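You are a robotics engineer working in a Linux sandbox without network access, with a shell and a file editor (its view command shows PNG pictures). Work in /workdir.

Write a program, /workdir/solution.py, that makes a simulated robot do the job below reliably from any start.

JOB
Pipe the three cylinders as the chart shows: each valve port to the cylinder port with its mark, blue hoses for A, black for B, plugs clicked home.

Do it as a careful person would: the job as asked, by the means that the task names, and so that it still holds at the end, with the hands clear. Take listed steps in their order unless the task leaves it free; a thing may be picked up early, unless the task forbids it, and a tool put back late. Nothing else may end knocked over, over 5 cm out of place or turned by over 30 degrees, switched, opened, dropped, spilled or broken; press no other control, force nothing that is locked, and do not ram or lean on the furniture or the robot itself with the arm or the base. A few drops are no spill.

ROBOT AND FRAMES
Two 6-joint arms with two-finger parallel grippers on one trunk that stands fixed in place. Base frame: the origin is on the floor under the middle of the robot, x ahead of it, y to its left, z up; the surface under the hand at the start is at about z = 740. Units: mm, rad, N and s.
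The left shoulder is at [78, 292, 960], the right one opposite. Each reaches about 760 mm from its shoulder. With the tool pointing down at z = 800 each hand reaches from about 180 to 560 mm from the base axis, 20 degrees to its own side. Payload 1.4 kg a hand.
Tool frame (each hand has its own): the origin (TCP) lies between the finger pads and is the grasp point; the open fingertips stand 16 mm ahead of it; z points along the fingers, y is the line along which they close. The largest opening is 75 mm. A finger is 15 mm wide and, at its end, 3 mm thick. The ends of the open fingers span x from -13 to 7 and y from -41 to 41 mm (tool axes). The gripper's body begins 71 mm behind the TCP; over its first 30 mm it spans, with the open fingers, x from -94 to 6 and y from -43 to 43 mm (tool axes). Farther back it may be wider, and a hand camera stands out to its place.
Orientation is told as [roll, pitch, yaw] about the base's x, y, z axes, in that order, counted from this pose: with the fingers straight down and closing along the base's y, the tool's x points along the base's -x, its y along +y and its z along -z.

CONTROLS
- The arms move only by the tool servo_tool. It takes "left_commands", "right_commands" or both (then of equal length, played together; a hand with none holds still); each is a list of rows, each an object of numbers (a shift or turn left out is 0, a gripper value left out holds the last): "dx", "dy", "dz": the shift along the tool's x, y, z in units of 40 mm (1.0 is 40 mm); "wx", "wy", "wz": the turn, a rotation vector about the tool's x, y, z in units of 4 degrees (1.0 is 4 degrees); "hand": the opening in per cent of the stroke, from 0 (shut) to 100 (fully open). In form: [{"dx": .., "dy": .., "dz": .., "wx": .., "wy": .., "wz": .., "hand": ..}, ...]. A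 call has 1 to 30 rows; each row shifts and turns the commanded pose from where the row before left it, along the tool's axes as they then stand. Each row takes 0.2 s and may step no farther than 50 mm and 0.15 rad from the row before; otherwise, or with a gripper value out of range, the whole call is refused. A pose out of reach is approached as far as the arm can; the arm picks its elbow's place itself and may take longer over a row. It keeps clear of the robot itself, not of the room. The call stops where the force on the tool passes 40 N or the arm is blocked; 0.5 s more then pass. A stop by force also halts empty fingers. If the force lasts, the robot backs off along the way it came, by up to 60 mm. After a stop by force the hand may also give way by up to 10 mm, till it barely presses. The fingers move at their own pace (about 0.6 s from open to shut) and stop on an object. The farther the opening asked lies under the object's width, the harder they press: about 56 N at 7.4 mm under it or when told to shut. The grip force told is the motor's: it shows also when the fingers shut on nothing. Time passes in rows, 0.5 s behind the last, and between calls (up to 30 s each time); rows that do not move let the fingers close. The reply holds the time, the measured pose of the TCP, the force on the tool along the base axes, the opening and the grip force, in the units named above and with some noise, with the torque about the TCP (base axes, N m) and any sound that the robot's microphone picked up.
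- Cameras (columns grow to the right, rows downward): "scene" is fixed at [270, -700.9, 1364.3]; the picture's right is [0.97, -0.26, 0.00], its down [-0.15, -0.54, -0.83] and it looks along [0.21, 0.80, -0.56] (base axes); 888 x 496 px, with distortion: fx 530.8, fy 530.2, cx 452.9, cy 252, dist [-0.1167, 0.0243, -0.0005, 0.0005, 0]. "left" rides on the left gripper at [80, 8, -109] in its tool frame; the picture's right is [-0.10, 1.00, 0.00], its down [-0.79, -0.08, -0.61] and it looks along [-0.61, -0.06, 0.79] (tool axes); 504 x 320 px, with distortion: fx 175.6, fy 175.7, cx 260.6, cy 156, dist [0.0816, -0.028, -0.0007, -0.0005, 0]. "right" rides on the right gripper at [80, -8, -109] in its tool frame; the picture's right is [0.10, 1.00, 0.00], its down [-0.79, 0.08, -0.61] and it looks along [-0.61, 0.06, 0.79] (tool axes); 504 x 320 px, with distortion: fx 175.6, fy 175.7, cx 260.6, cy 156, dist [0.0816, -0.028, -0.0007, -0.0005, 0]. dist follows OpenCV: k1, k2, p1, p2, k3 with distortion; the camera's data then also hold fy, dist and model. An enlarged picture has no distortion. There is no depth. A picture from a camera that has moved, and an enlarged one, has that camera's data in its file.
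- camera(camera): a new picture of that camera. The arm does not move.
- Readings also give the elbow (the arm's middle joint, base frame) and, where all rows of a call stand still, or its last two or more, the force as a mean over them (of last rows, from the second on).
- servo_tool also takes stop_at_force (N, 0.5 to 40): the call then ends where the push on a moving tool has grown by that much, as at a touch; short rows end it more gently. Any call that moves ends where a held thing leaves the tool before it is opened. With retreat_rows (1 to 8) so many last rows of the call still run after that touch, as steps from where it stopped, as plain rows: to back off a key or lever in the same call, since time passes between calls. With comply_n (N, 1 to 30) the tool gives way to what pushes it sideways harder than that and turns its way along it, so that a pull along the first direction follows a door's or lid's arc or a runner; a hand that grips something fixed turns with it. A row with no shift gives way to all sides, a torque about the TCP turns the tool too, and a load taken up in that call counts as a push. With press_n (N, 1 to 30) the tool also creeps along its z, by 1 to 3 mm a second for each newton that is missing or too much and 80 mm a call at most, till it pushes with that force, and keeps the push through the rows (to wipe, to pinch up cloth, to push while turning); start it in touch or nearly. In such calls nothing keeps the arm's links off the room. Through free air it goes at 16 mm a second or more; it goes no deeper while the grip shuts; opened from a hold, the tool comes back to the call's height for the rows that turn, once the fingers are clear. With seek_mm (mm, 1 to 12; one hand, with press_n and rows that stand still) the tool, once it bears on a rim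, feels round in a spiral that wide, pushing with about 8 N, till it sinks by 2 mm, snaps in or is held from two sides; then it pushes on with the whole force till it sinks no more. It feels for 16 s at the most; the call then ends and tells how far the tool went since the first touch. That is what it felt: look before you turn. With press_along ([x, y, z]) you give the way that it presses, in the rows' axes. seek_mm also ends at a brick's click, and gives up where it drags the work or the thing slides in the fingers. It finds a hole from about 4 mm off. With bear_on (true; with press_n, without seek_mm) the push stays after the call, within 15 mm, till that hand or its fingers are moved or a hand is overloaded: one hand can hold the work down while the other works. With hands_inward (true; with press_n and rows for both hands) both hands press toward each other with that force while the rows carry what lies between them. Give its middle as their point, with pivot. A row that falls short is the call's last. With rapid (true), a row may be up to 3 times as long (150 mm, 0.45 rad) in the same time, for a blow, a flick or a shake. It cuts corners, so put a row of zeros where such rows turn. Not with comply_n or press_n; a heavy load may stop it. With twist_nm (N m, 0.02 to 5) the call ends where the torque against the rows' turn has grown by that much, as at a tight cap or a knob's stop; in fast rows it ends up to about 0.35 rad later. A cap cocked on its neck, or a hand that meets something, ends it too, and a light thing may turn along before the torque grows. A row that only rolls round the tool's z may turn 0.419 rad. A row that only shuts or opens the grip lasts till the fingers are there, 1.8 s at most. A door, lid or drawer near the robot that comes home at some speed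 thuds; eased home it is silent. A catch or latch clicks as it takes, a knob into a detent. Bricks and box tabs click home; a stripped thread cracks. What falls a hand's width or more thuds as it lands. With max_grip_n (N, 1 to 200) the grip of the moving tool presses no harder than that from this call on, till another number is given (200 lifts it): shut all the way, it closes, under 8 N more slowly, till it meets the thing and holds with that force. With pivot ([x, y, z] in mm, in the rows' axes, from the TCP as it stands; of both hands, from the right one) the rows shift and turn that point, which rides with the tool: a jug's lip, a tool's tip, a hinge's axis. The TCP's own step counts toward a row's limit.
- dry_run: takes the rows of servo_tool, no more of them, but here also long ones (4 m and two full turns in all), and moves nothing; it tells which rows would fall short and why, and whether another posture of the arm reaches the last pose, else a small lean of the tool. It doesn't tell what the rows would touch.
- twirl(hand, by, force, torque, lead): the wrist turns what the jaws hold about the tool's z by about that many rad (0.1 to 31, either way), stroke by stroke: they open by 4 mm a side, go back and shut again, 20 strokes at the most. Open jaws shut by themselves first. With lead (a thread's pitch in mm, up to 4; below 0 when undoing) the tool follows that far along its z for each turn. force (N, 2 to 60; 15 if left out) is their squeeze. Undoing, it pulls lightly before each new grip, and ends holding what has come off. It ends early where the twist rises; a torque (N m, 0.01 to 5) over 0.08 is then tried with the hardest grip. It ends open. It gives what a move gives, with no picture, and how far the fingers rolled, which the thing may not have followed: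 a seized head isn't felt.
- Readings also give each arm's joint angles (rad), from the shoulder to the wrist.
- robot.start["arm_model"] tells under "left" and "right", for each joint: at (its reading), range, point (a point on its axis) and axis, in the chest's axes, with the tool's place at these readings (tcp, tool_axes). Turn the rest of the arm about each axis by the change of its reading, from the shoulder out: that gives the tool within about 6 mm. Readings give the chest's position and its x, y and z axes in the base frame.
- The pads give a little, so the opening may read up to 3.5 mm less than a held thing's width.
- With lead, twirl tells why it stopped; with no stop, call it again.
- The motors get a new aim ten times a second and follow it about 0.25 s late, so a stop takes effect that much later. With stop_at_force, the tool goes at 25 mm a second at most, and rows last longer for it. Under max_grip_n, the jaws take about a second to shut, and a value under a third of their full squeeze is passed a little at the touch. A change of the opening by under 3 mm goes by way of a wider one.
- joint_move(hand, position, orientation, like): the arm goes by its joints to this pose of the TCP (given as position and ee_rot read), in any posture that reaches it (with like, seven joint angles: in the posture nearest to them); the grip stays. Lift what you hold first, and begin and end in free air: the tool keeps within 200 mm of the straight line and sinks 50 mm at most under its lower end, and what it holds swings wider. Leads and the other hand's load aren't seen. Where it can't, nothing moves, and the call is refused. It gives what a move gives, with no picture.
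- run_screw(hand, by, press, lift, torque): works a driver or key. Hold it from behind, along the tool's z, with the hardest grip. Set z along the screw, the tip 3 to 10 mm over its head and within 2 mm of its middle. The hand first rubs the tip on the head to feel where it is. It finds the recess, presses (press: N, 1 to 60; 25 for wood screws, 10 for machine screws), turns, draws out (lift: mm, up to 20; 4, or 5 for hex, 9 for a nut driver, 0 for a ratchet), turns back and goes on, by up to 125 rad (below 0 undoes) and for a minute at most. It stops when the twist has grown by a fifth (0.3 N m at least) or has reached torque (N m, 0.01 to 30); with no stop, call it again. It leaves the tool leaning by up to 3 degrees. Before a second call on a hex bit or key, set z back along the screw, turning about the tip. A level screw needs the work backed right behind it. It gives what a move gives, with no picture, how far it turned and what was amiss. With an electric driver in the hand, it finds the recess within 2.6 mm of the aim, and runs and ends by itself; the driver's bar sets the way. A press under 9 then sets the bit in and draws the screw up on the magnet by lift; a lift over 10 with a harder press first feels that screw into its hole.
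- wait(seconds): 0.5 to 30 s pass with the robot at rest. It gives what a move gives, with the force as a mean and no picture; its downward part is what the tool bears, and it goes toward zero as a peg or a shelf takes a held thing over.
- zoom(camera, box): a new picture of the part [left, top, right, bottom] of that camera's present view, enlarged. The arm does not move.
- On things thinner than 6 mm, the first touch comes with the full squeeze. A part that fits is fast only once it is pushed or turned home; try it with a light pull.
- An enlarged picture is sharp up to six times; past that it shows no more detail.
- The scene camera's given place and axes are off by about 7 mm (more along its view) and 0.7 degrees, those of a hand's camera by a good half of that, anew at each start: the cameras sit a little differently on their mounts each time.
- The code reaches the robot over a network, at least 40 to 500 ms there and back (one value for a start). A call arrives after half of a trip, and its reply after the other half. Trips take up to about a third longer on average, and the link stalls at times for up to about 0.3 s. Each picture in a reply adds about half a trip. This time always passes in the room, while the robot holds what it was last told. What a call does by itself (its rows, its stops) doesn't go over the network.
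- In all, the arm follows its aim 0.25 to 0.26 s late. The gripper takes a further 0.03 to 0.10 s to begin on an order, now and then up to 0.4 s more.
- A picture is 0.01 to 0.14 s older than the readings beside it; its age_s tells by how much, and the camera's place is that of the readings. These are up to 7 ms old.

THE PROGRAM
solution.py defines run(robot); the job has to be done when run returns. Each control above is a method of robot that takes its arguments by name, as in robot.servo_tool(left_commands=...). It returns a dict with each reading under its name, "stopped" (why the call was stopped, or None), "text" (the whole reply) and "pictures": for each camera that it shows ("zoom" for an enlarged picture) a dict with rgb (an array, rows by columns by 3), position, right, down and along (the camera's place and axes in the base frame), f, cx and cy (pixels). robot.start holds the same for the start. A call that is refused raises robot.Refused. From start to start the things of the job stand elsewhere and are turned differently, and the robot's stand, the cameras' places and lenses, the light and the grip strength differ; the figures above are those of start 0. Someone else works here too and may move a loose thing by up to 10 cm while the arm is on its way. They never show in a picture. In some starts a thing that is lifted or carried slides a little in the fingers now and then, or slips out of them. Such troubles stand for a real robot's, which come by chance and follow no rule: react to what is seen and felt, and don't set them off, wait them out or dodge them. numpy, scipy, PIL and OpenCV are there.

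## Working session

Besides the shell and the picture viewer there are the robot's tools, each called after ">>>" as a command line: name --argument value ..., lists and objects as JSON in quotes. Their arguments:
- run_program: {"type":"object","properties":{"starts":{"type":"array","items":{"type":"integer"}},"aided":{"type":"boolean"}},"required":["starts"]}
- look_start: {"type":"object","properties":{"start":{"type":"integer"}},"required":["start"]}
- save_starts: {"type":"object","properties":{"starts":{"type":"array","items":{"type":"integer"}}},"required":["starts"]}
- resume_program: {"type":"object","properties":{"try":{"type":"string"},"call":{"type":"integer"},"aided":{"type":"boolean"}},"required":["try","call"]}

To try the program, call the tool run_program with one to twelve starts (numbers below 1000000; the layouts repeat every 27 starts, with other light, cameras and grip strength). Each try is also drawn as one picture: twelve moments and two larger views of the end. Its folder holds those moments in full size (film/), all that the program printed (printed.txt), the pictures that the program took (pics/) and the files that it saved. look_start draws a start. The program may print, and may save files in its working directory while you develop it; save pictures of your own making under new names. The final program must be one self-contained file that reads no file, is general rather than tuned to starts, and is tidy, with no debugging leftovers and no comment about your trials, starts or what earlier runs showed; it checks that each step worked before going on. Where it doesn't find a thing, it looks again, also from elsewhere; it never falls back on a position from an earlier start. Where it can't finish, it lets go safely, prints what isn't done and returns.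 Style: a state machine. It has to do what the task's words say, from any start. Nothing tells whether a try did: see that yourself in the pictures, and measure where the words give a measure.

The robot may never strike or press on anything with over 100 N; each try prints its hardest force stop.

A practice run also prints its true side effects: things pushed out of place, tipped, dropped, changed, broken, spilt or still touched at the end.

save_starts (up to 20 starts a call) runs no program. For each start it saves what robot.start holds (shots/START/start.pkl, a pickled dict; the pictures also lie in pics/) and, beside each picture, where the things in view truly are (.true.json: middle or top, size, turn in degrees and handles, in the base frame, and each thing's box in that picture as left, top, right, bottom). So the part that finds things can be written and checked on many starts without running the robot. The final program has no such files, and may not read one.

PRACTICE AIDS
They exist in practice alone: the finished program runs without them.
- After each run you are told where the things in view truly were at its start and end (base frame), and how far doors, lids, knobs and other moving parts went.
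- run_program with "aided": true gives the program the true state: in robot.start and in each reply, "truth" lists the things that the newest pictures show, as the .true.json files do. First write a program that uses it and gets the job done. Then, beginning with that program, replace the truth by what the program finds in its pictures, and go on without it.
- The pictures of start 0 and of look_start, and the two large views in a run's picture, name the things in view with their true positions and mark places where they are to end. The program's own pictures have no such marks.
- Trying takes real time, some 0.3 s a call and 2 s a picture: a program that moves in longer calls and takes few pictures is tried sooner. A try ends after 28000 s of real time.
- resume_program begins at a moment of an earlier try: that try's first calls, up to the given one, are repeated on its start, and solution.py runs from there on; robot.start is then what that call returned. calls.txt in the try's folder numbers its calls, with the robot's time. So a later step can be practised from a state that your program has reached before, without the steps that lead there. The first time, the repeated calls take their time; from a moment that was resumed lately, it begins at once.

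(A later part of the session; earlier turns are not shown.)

View /workdir/v/b.png

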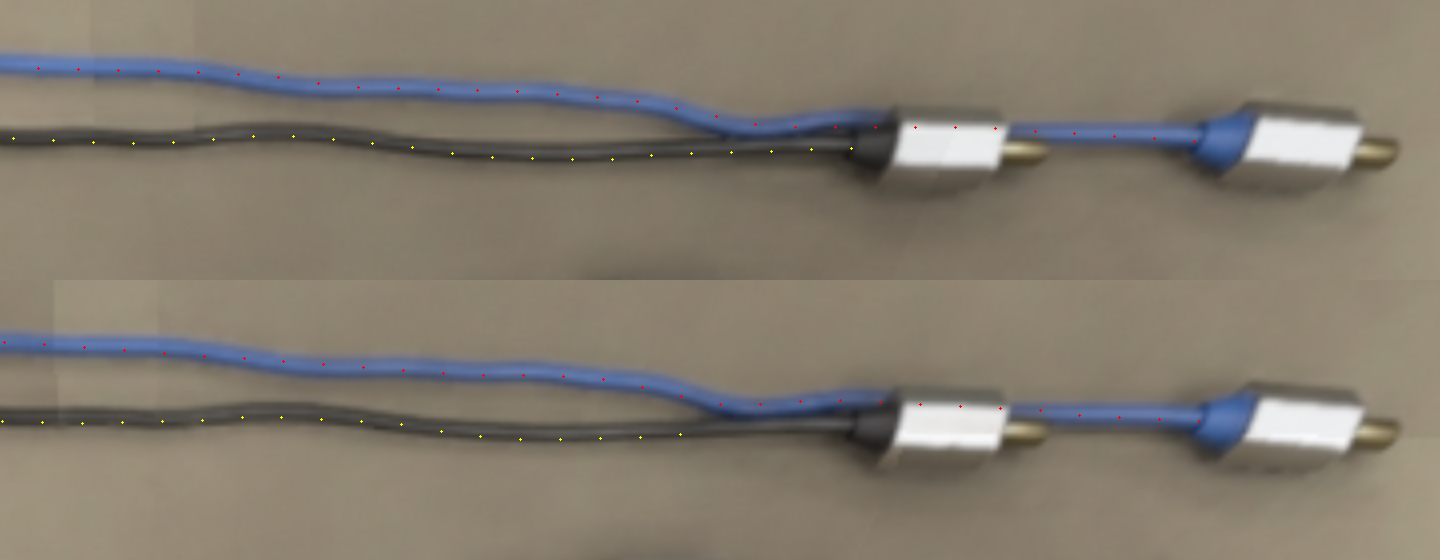

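View /workdir/v/a.png

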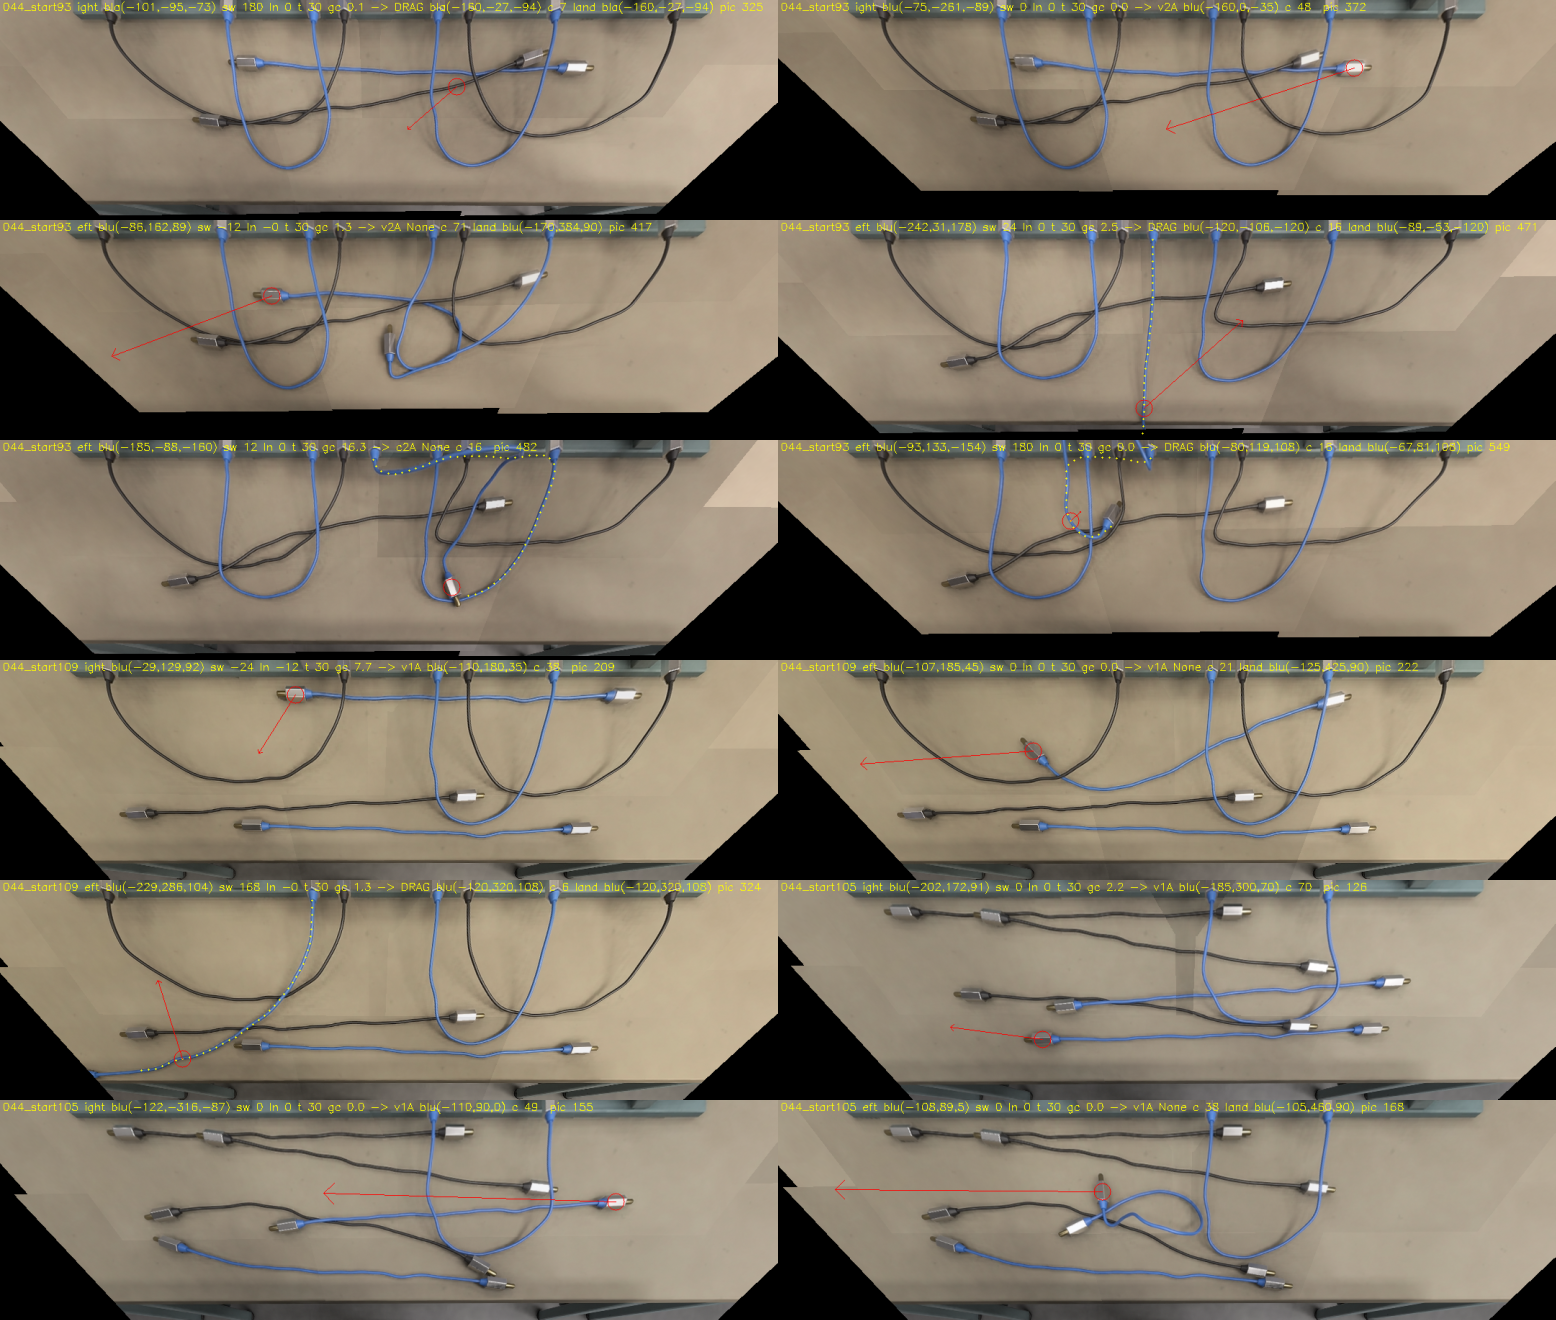

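```bash
cd /workdir/dev && ls src* -d && wc -l src/*.py && cat src/f_plan.py
```

```text
src
src_bak1
src_bak10
src_bak11
src_bak12
src_bak13
src_bak2
src_bak3
src_bak4
src_bak5
src_bak6
src_bak7
src_bak8
src_bak9
    97 src/a_geom.py
   255 src/b_arm.py
   205 src/c_see.py
   155 src/d_rig.py
   338 src/e_table.py
   149 src/e_zplug.py
   438 src/f_plan.py
   464 src/g_job.py
  2101 total
# ---------------------------------------------------------------- room to move, grasps and plans

TILT = np.radians(30)
ANY_TILT = (TILT, 0.1, -0.3)
FINGERTIP_DROP = 17.2
FINGERTIP_REACH = 16.0
HOVER = 90.0
HOSE_REACH = 385.0
HANGING = 520.0
LIFT_OFF = 100.0
TOWING = 110.0
TOWING_ARC = ((0, 425), (260, 425), (420, 320), (520, 170))
LANDINGS = ((-105, 365), (-125, 330), (-130, 365), (-90, 330), (-150, 365))
LAST_LANDINGS = ((-170, 365), (-150, 365), (-190, 365), (-130, 365), (-105, 365))
HANDOVER = 10.0
CROSSING = 6.0
AWKWARD = 22.0
BURDEN = 40.0
CYLINDER_FIRST = 20.0
UPPER_VALVES = (('valve', '2A'), ('valve', '2B'))
OPEN_TABLE = np.array([(-200, -480), (-85, 480)])
RIG_BOXES = [((0, -439, 0), (104, 439, 11)), ((0, -115, 0), (60, 115, 76)), ((20, -115, 0), (60, 115, 96)),
             ((0, 186, 0), (34, 440, 76)), ((0, -440, 0), (34, -186, 76)), ((50, -130, 0), (84, 130, 154))]
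GRASP_ANGLES = [(0, 0), (12, 0), (24, 0), (0, 12), (12, 12), (-12, 12), (0, 22), (12, 22), (-12, 22), (24, 12)]


@lru_cache
def gripper_points(opening):
    """Points on the fingers, the body and the camera, in the tool's frame."""
    depths = np.linspace(-13, 71, 11)
    fronts = np.interp(depths, (-16, 4, 20, 33, 41, 46), (-2, -18, -33, -52, -74, -93))
    widths = opening / 2 + np.interp(depths, (-14, 14, 30, 50, 70), (2, 7, 12, 20, 25))
    fingers = [grid(np.linspace(front, 7, 6), (-width, width), [-depth])
               for depth, front, width in zip(depths, fronts, widths)]
    return np.vstack([*fingers, grid(np.linspace(-94, 6, 8), np.linspace(-43, 43, 6), (-71, -101)),
                      grid(np.linspace(60, 105, 4), np.linspace(-30, 30, 5), (-100, -135))])


class Room:
    """What the gripper has to keep clear of: the rig, the plugs in it and the robot's own foot."""

    def __init__(self, plugged):
        sticking_out = [(mouth - [BOOT_END + HEX_END if port in plugged else 0, 9, 9], mouth + [FITTING, 9, 9])
                        for port, mouth in PORTS.items()]
        self.low, self.high = np.array(RIG_BOXES + sticking_out, float).transpose(1, 0, 2)

    def clearance(self, arm, pose, opening):
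        points = carried(pose, gripper_points(round(opening)))
        outside = np.maximum(np.maximum(self.low - points[:, None], points[:, None] - self.high), 0)
        return np.sqrt((outside ** 2).sum(-1).min())

    @staticmethod
    def clear_of_foot(arm, pose):
        points = carried(arm.rig() @ pose, [(0, 0, -110), (80, 0, -109), (-94, 0, -85)])
        ahead = points[:, 0] + np.minimum(np.abs(points[:, 1]), 300) / 15 > (241, 203, 190)
        off_shoulder = np.linalg.norm((points - arm.chain.points[0])[:, :2], axis=1) > 132
        return np.all(ahead & off_shoulder | (points[:, 2] > 895))

    def admits(self, arm, poses, opening, margin=3.5):
        """Whether the gripper has room in all these poses, and the arm reaches the first and the last."""
        return (all(self.clear_of_foot(arm, pose) and self.clearance(arm, pose, opening) > margin for pose in poses)
                and all(arm.solve(pose) is not None for pose in (poses[0], poses[-1])))


@dataclass(eq=False)
class Grasp:
    """A way to take a plug from the table: the tool swung off the plug's heading and leant sideways."""
    arm: Arm
    plug: Plug
    swing: float = 0.0
    lean: float = 0.0
    cost: float = 0.0
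    tilt: float = TILT

    def opening(self):
        return 27 + 24 * abs(np.sin(self.swing)) - 8 * abs(self.lean)

    def rise(self, opening):
        """How far the TCP stands over the plug's axis when the lower fingertip touches the table."""
        return FINGERTIP_DROP + ((opening / 2 + 2) * abs(np.sin(self.lean)) - PLUG_HEIGHT) / np.cos(self.lean)

    def behind(self):
        """How far the TCP stands behind the fingertips, seen from above."""
        return FINGERTIP_REACH * np.sin(self.tilt)

    def dip(self):
        """As much of the plug's dip as the tool follows."""
        return np.clip(self.plug.dip * np.cos(self.swing), -0.24, 0.16)

    def pose(self, height=0.0):
        axes = rotation(Z * (self.plug.heading + self.swing)) @ rotation(X * self.lean)
        dipped, behind = axes @ rotation(Y * self.dip()), self.behind() - 6 * abs(self.lean)
        place = self.plug.pose()[:3, 3] + dipped @ [-behind, 0, self.rise(self.opening())] + height * axes[:, 2]
        return frame(place, dipped @ tool_axes(0, self.tilt))

    def held(self):
        """The plug's pose in the tool's frame, once the fingers have lined it up."""
        plug = level_frame((self.behind(), 0, -self.rise(16)), 0 if self.forward() else np.pi)
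        return (frame(axes=tool_axes(0, self.tilt).T @ rotation(-Y * self.dip())) @ plug
                @ frame(axes=rotation(Y * self.plug.dip)))

    def forward(self):
        return np.cos(self.swing) > 0

    def at(self, spot):
        """The same hold on the plug, lying on that spot."""
        return Grasp(self.arm, spot, 0 if self.forward() else np.pi, tilt=self.tilt)

    def carrying(self, piece):
        """The tool's pose with the piece of hose in this place, tilted as suits the room before the rig."""
        return replace(self, plug=piece, tilt=min(self.tilt + 0.6, TILT)).pose()

    def fits(self, room):
        return room.admits(self.arm, [self.pose(height) for height in (0, 20, 40, 65, HOVER)], self.opening())


def insertion(arm, port, held, room):
    """The plug's pose at home in the port, rolled as the arm needs it; None if the arm can't get there."""
    for roll in np.radians([0, -12, 12, -24, 24]):
        home = home_pose(port) @ frame(axes=rotation(X * roll))
        if room.admits(arm, [shifted(home, -X * gap) @ inverse(held) for gap in (-2, 20, 45)], 26, margin=1.0):
            return home
    return None


def open_ports(plugged):
    """The ports that may come next. A begun hose is finished first; the hoses of the upper
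    cylinder come last and begin at the valve, as they hang in front of it."""
    left = [port for port in PORTS if port not in plugged]
    begun = [port for port in left if other_port(port) in plugged]
    return begun or [port for port in left if port[1][0] != '2'] or [port for port in left if port[0] == 'valve']


def landing_spots(port):
    """Where the far plug of a hose that begins at this port may lie: towards its other port, so that
    the hose need not cross itself, and for the last hoses well in front of the other loops."""
    side = np.sign(PORTS[other_port(port)][1] - PORTS[port][1])
    return [Plug(colour_of(port), np.array([x, PORTS[port][1] + side * span]), side * np.pi / 2)
            for x, span in (LAST_LANDINGS if port in UPPER_VALVES else LANDINGS)]


def stretch(arm, place):
    """What it costs that the arm has to reach over to the other side."""
    return max(-arm.sign * (place[1] + arm.calibration.values[1]), 0) / 60


def doubling(plug, landing):
    """What it costs that the plug does not lie at the end of its hose which points to the landing."""
    return 4 * (1 - np.cos(plug.heading - landing.heading))


def hoisted(grasp, point, direction):
    """The tool's pose that holds the plug at this point, its stem as near to the direction as the arm can; or None."""
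    way = point - carried(inverse(grasp.arm.rig()), grasp.arm.chain.points[0])
    options = []
    for swing, pitch in np.radians(grid(np.arange(-60, 61, 15), np.arange(10, 91, 15))):
        axes = rotation(Z * (np.arctan2(way[1], way[0]) + swing)) @ rotation(-Y * pitch)
        options.append((np.linalg.norm(axes[:, 0] - unit(direction)) + 0.3 * abs(swing), axes))
    poses = (frame(point, axes) @ inverse(grasp.held())
             for _, axes in sorted(options, key=lambda option: option[0])[:20])
    return next((pose for pose in poses if grasp.arm.solve(pose) is not None), None)


def hoisting(grasp, landing):
    """The tool's poses that draw a hose out, those that hang it free beyond the landing, and those that set its far
    plug down and tow it there, the hose taut, since slack would push the plug away. None if one is out of reach."""
    start, top = np.r_[grasp.plug.place, 0], np.r_[landing.point(TOWING), 0]
    way = np.r_[landing.point(-1) - landing.place, 0]
    if np.cos(grasp.plug.heading - landing.heading) > 0.3:
        drawn, hanging = [((start + top) / 2 - 40 * way + 190 * Z, 0.5 * Z - way)], [top]
    else:
        drawn, hanging = [], [np.clip(start, (-170, -480, 0), (-70, 480, 0)), top]
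    stages = (drawn, [(place + HANGING * Z, Z) for place in hanging],
              [(top + s * way + z * Z, s * way + z * Z) for s, z in TOWING_ARC])
    poses = [list(takewhile(lambda pose: pose is not None, (hoisted(grasp, *stop) for stop in stops)))
             for stops in stages]
    return poses if sum(map(len, poses)) == sum(map(len, stages)) else None


@lru_cache(4096)
def shelter(plug, port):
    """What it would cost to take the plug from under the loop that the hose of this port is going to make."""
    first, last = (carried(home_pose(end), -X * BOOT_END)[:2] for end in (port, other_port(port)))
    depth = np.sqrt(2 * (HOSE_LENGTH / np.pi) ** 2 - (last - first)[1] ** 2 / 4) + 5
    angles = np.linspace(0, np.pi, 60)[:, None]
    loop = (first + last) / 2 + np.cos(angles) * (last - first) / 2 - np.sin(angles) * depth * X[:2]
    room = np.linalg.norm(loop - plug.place, axis=1).min() - np.interp(plug.place[0], (-150, -60), (15, 55))
    return np.interp(room, (-5, 20), (AWKWARD, 0))


@dataclass
class Move:
    """What to take, and the port to put it into or else the spot to lay it down on. The first plug
    of a hose has a landing for the other one. With no port, it is the hose itself that is taken,
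    and it goes to its spot by way of the landing, high up."""
    grasp: Grasp
    port: tuple
    spot: Plug = None
    landing: Plug = None
    cost: float = 0.0


class Planner:
    """Chooses the next move from one look at the table."""

    def __init__(self, arms, plugged, table, plugs, hoses, loops, misses):
        self.arms, self.plugged, self.table, self.plugs, self.misses = arms, plugged, table, plugs, misses
        self.room, self.hoses = Room(plugged), hoses
        self.courses = {hose: table.draped(hose) for hose in hoses + loops}
        self.hose_layer = np.maximum(table.layers['blue'], table.layers['black'])
        for method in (self.crowd, self.covers, self.grasp, self.takers, self.handiness, self.landings, self.prospect):
            setattr(self, method.__name__, lru_cache(None)(method))

    def crowd(self, gone):
        """A map of how much lies about each spot, once the hose of that plug is gone."""
        layer = np.maximum(self.hose_layer, (1 - self.table.layers['table']) ** 4)
        for hose in self.hoses:
            if gone is not None and gone in hose.ends:
                plugs = [np.array([end.point(-BOOT_END), end.point(STEM_TIP)]) for end in filter(None, hose.ends)]
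                self.table.paint(layer, [hose.route, *plugs], 0, 20)
        return cv2.GaussianBlur(layer, (0, 0), 18)

    def crowding(self, place, gone=None):
        """What it costs to leave a plug here, among other things or away from the open table."""
        astray = np.linalg.norm(place - np.clip(place, *OPEN_TABLE))
        return 70 * self.table.sample(self.crowd(gone), place[None])[0] + astray / 5

    def covers(self, plug):
        """The hoses that lie on top of this plug's hose."""
        return [other for hose in self.hoses if hose.holds(plug)
                for other in self.hoses if any(self.table.crossings(hose, other))]

    def weaving(self, plug, place):
        """What it costs to carry the plug to this place over other hoses, above all over one that lies on its own."""
        way = np.linspace(plug.place, place, 60)
        return sum(BURDEN if hose in self.covers(plug) else CROSSING if hose.is_loose() else CROSSING / 4
                   for hose in self.courses if (cdist(way, hose.route) < 8).any() and not hose.holds(plug))

    def clutter(self, plug):
        """What it costs that other plugs or hoses lie where the fingers come down, or would be pinched too."""
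        axes = rotation(Z * plug.heading)[:2, :2]
        places = plug.place + patch(np.arange(-10, 9, 3), (-16, -14, -12, 12, 14, 16)) @ axes.T
        taken, gap = self.table.sample(self.hose_layer, places, outside=1.0), np.inf
        for other in self.plugs:
            if np.linalg.norm(other.place - plug.place) > 5:
                taken = np.maximum(taken, other.distances(places) < 8)
        for hose, (course, rise) in self.courses.items():
            if not hose.holds(plug):
                along, across = ((course - plug.place) @ axes).T
                gap = min(gap, np.hypot(np.maximum(np.abs(along + 3 + rise / 5) - plug.SPAN, 0), across).min())
        return 8 * np.sort(taken)[-4:].mean() + np.interp(gap, (3, 9, 15), (2 * AWKWARD, AWKWARD + 4, 0))

    def grasp(self, plug, arm, backward=False, tilts=(TILT,)):
        """The arm's best way to take the plug, or None. Only the first tilt suits the ports."""
        base = self.clutter(plug) + stretch(arm, plug.place)
        options = [Grasp(arm, plug, side * swing + np.pi * backward, side * lean,
                         base + 6 * abs(swing) + 18 * lean + 4 * (TILT - tilt), tilt)
                   for tilt in tilts[:1 if plug.place[0] > -130 else None]
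                   for swing, lean in np.radians(GRASP_ANGLES[:None if tilt == TILT else 4]) for side in (1, -1)]
        for option in options:
            option.cost += sum(3 + 4 * (miss.arm is arm and (miss.swing, miss.lean) == (option.swing, option.lean))
                               for miss in self.misses if np.linalg.norm(miss.plug.place - plug.place) < 15)
        return next((o for o in sorted(options, key=lambda option: option.cost) if o.fits(self.room)), None)

    def takers(self, port):
        """The arms that can put a plug into the port and, if it is a hose's first, lay the hose out before that."""
        middle = Plug(colour_of(port), np.array([-130, PORTS[port][1]]), 0)
        return [arm for arm in self.arms if insertion(arm, port, Grasp(arm, middle).held(), self.room) is not None
                and (other_port(port) in self.plugged
                     or any(hoisting(Grasp(arm, middle), spot) for spot in landing_spots(port)[:2]))]

    def handiness(self, port, rank):
        """In how many ways a plug on one of this port's landing spots could be taken to the other port."""
        spot, far_port = landing_spots(port)[rank], other_port(port)
        grasps = (Grasp(arm, replace(spot, heading=spot.heading + turn)) for arm in self.arms for turn in (-0.2, 0.2))
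        return sum(grasp.fits(self.room) and insertion(grasp.arm, far_port, grasp.held(), self.room) is not None
                   for grasp in grasps)

    def landings(self, plug, port):
        """Spots for the far plug of a hose that begins with this plug at this port, with costs; the best first."""
        options = []
        for rank, spot in enumerate(landing_spots(port)):
            alike = sum(likeness(spot, other) for other in self.plugs if other is not plug)
            crowding = np.mean([self.crowding(spot.point(along), plug) for along in (0, -30, -60)])
            options.append((crowding + 4 * max(2 - self.handiness(port, rank), 0) + 5 * alike + rank ** 2 / 4, spot))
        return sorted(options, key=lambda option: option[0])

    def onward(self, spot, port):
        """Roughly what it costs to take a plug from this spot to the port."""
        first = other_port(port) not in self.plugged
        reach = min((stretch(arm, spot.place) for arm in self.takers(port)), default=0)
        return reach + first * doubling(spot, landing_spots(port)[0])

    def spots(self, plug, port, later):
        """Clear spots, the best first: those from which an arm could take the plug straight to the port,
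        or, if it is to be taken later, those that no loop is going to cover."""
        anchor = home_pose(other_port(port))[:2, 3] if other_port(port) in self.plugged else None
        options = []
        for place in grid((-110.0, -135, -160, -185), np.arange(-360, 361, 30)):
            spots = [Plug(plug.colour, place, heading) for heading in np.radians([0, -35, 35, -70, 70, -100, 100])]
            detour, backing = np.linalg.norm(place - plug.place), (plug.place - place) @ (plug.point(1) - plug.place)
            if (detour > 30 and (anchor is None or np.linalg.norm(place - anchor) < HOSE_REACH)
                    and not (later and any(shelter(spots[0], end) for end in PORTS if end[1] != port[1]))):
                cost = (self.crowding(place) + self.weaving(plug, place) + abs(place[1] - PORTS[port][1]) / 200
                        + (detour + later * max(backing, 0)) / 80)
                options += [(cost + abs(spot.heading) / 2 + abs(wrapped(spot.heading - plug.heading))
                             + self.onward(spot, port) / 4, spot) for spot in spots]
        return (spot for _, spot in sorted(options, key=lambda option: option[0])[:250]
                if later or any(Grasp(arm, spot).fits(self.room) for arm in self.takers(port)))

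    def handover(self, plug, port, grasps=None, later=False):
        """A move that lays the plug down where an arm can take it on to the port, or None."""
        grasps = grasps or [self.grasp(plug, arm, backward, ANY_TILT)
                            for backward in (False, True) for arm in self.arms]
        grasps = sorted(filter(None, grasps), key=lambda grasp: grasp.cost + 5 * (not grasp.forward()))
        for spot in self.spots(plug, port, later) if grasps else ():
            for grasp in grasps:
                if grasp.at(spot).fits(self.room):
                    return Move(grasp, port, spot, cost=HANDOVER + grasp.cost + self.onward(spot, port)
                                + self.weaving(plug, spot.place))
        return None

    def precaution(self, move):
        """A move that lays a plug aside if, once this move's loop is made, its hose would have none free; or None."""
        moves = []
        for hose in self.hoses:
            plugs = list(filter(None, hose.ends))
            if hose.is_loose() and not hose.holds(move.grasp.plug) and not self.covers(plugs[0]) and all(
                    any(shelter(plug, port) > AWKWARD / 2 for port in (*self.plugged, move.port)) for plug in plugs):
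                last = next(port for port in UPPER_VALVES if colour_of(port) == hose.colour())
                moves += [self.handover(plug, last, later=True) for plug in plugs]
        harmless = [move for move in filter(None, moves)
                    if move.grasp.cost < AWKWARD / 2 and self.weaving(move.grasp.plug, move.spot.place) < CROSSING]
        return min(harmless, key=lambda move: move.cost, default=None)

    def direct(self, plug, port):
        """The best move that takes the plug straight to the port, or None."""
        for grasp in sorted(filter(None, (self.grasp(plug, arm) for arm in self.takers(port))), key=lambda g: g.cost):
            if other_port(port) in self.plugged:
                return Move(grasp, port, cost=grasp.cost)
            for cost, spot in self.landings(plug, port):
                if hoisting(grasp, spot) is not None:
                    cost += grasp.cost + doubling(plug, spot) - self.landings(plug, port)[0][0]
                    return Move(grasp, port, landing=spot, cost=cost)
        return None

    def prospect(self, hoses, plugged):
        """The least that the loops are going to hinder in taking these loose hoses, in the best order."""
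        costs = []
        for port in [port for port in open_ports(plugged) if port[0] == 'valve']:
            for hose in [hose for hose in hoses if hose.colour() == colour_of(port)]:
                first = min(max((shelter(plug, end) for end in plugged), default=0)
                            + doubling(plug, landing_spots(port)[0]) for plug in filter(None, hose.ends))
                costs.append(first + self.prospect(hoses - {hose}, plugged | {port, other_port(port)}))
        return min(costs, default=0)

    def burden(self, hose):
        """What it costs to lift this hose, by its first end, from under the hoses and plugs that lie on top of it.
        Of two hoses that are twisted together, an end that lies on top is the one to lift."""
        hidden = hose.route[self.table.sample(hose.colour(), hose.route) < 0.35]
        plugs = sum((plug.distances(hidden) < 5).any() for plug in self.plugs if not hose.holds(plug))
        crossed = [self.table.crossings(hose, other) for other in self.covers(hose.ends[0])]
        return BURDEN * (sum(1 + (not all(on_top) and on_top[0]) / 2 for on_top in crossed) + plugs / 3)

    def outlook(self, hose, port):
        """What it costs, beyond the move itself, to begin this hose at this port: for what lies
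        on top of it, and for the hoses that its loop is going to cover."""
        plugged = frozenset(end for begun in (*self.plugged, port) for end in (begun, other_port(begun)))
        others = frozenset(other for other in self.hoses if other.is_loose() and not other.holds(hose.ends[0]))
        return (self.landings(hose.ends[0], port)[0][0] + self.burden(hose) + self.prospect(others, plugged)
                - hose.route[:, 0].mean() / 40 + CYLINDER_FIRST * (port[0] == 'cylinder'))

    def lifts(self, hose, piece, length):
        """Ways to lift the piece that lies so far along a hose and set it down again, each with its cost:
        the tail beyond it is to bring its plug to a clear place. A loose hose goes high enough to shed the
        loops, and is let go where it cannot fall on the rig; a begun one stays on its leash."""
        (near, far), loose = hose.ends, hose.is_loose()
        anchor = np.r_[hose.route[0], 0] if loose else carried(home_pose(near), -X * BOOT_END)
        tail, leash = max(HOSE_LENGTH - length, 15) + BOOT_END, length + (100 if loose else -50)
        high = min(tail + 15 + loose * np.interp(tail, (60, 90), (0, 100)), anchor[2] + 0.9 * leash)
        low = min(0.6 * tail + 10, high)
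        for place in grid((-50, -80, -120, -160), anchor[1] + np.arange(-400, 401, 25)):
            span, way = np.linalg.norm(place - anchor[:2]), unit(place - anchor[:2])
            rest, heading = place + 0.85 * tail * way, np.arctan2(way[1], way[0])
            turn = abs(wrapped(heading - piece.heading))
            if (0.6 * leash < np.hypot(span, low - anchor[2]) < leash and turn < 2 and rest[0] > self.table.front + 40
                    and np.linalg.norm(rest - (hose.route[-1] if far is None else far.place)) > 50):
                top = anchor[:2] + way * min(span, np.sqrt(leash ** 2 - (high - anchor[2]) ** 2))
                cost = self.crowding(rest) + np.linalg.norm(place - piece.place) / 60 + turn + (tail / 70) ** 2
                yield (cost + loose * max(place[0] + low + 50, 0) / 5, piece,
                       Piece(piece.colour, top, heading, height=high), Piece(piece.colour, place, heading, height=low))

    def drag(self, hose):
        """A move that takes the hose itself and lifts its far end out into the open, or None."""
        colour, route, options, best = hose.colour(), hose.route, [], None
        for k in range(24, len(route) - 3):
            way = route[k + 2] - route[k - 2]
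            piece = Piece(colour, route[k], np.arctan2(way[1], way[0]))
            if (self.table.front + 15 < route[k, 0] < -20
                    and self.table.sample(colour, route[k - 2:k + 3]).mean() > 0.15
                    and self.clutter(piece) < AWKWARD / 2
                    and all(plug.distances(route[k:k + 1]) > 20 for plug in self.plugs)):
                options += sorted(self.lifts(hose, piece, k * TRACE_STEP), key=lambda option: option[0])[:8]
        for cost, piece, top, down in sorted(options, key=lambda option: option[0]):
            for grasp in (self.grasp(piece, arm, backward, ANY_TILT) for arm in self.arms for backward in (False, True)
                          if best is None or cost + self.clutter(piece) < best.cost):
                if grasp and (best is None or cost + grasp.cost < best.cost) and self.room.admits(
                        grasp.arm, [grasp.carrying(spot) for spot in (top, down)], 26):
                    best = Move(grasp, None, down, top, cost + grasp.cost)
        return best

    def choose(self, may_drag):
        """The cheapest move, or None if there is none."""
        hoses, ports = self.hoses + [hose.reversed() for hose in self.hoses], open_ports(self.plugged)
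        begun = [hose for hose in hoses if hose.ends[0] in [other_port(port) for port in ports]]
        loose = [(hose, port) for hose in hoses if hose.is_loose() and hose.ends[0] is not None for port in ports
                 if hose.colour() == colour_of(port) and other_port(port) not in self.plugged and self.takers(port)]
        wishes = [(0, hose.ends[1], other_port(hose.ends[0])) for hose in begun if hose.ends[1] is not None]
        wishes += [(self.outlook(hose, port), hose.ends[0], port) for hose, port in loose]
        best = Move(None, None, cost=np.inf)
        for manner, least in ((self.direct, 0), (self.handover, HANDOVER)):
            for cost, plug, port in sorted(wishes, key=lambda wish: wish[0]):
                move = manner(plug, port) if cost + least + self.clutter(plug) < best.cost else None
                if move is not None:
                    move.cost += cost + 2 * AWKWARD * (move.grasp.cost > AWKWARD)
                    best = min(best, move, key=lambda move: move.cost)
        bearable = AWKWARD * (1.8 if begun and not self.misses else 1)
        uncovered, dragged = {hose for hose, _ in loose if not self.covers(hose.ends[0])}, ()
        if may_drag if best.grasp is None else best.grasp.cost > bearable:
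            dragged = begun or uncovered or {hose for hose, _ in loose}
        elif best.grasp and not begun and self.covers(best.grasp.plug) and len(self.misses) < 2:
            dragged = uncovered
        best = min(filter(None, map(self.drag, dragged)), key=lambda move: move.cost, default=best)
        if best.port and best.landing and len(self.misses) < 4:
            return self.precaution(best) or best
        return best if best.grasp else None
```

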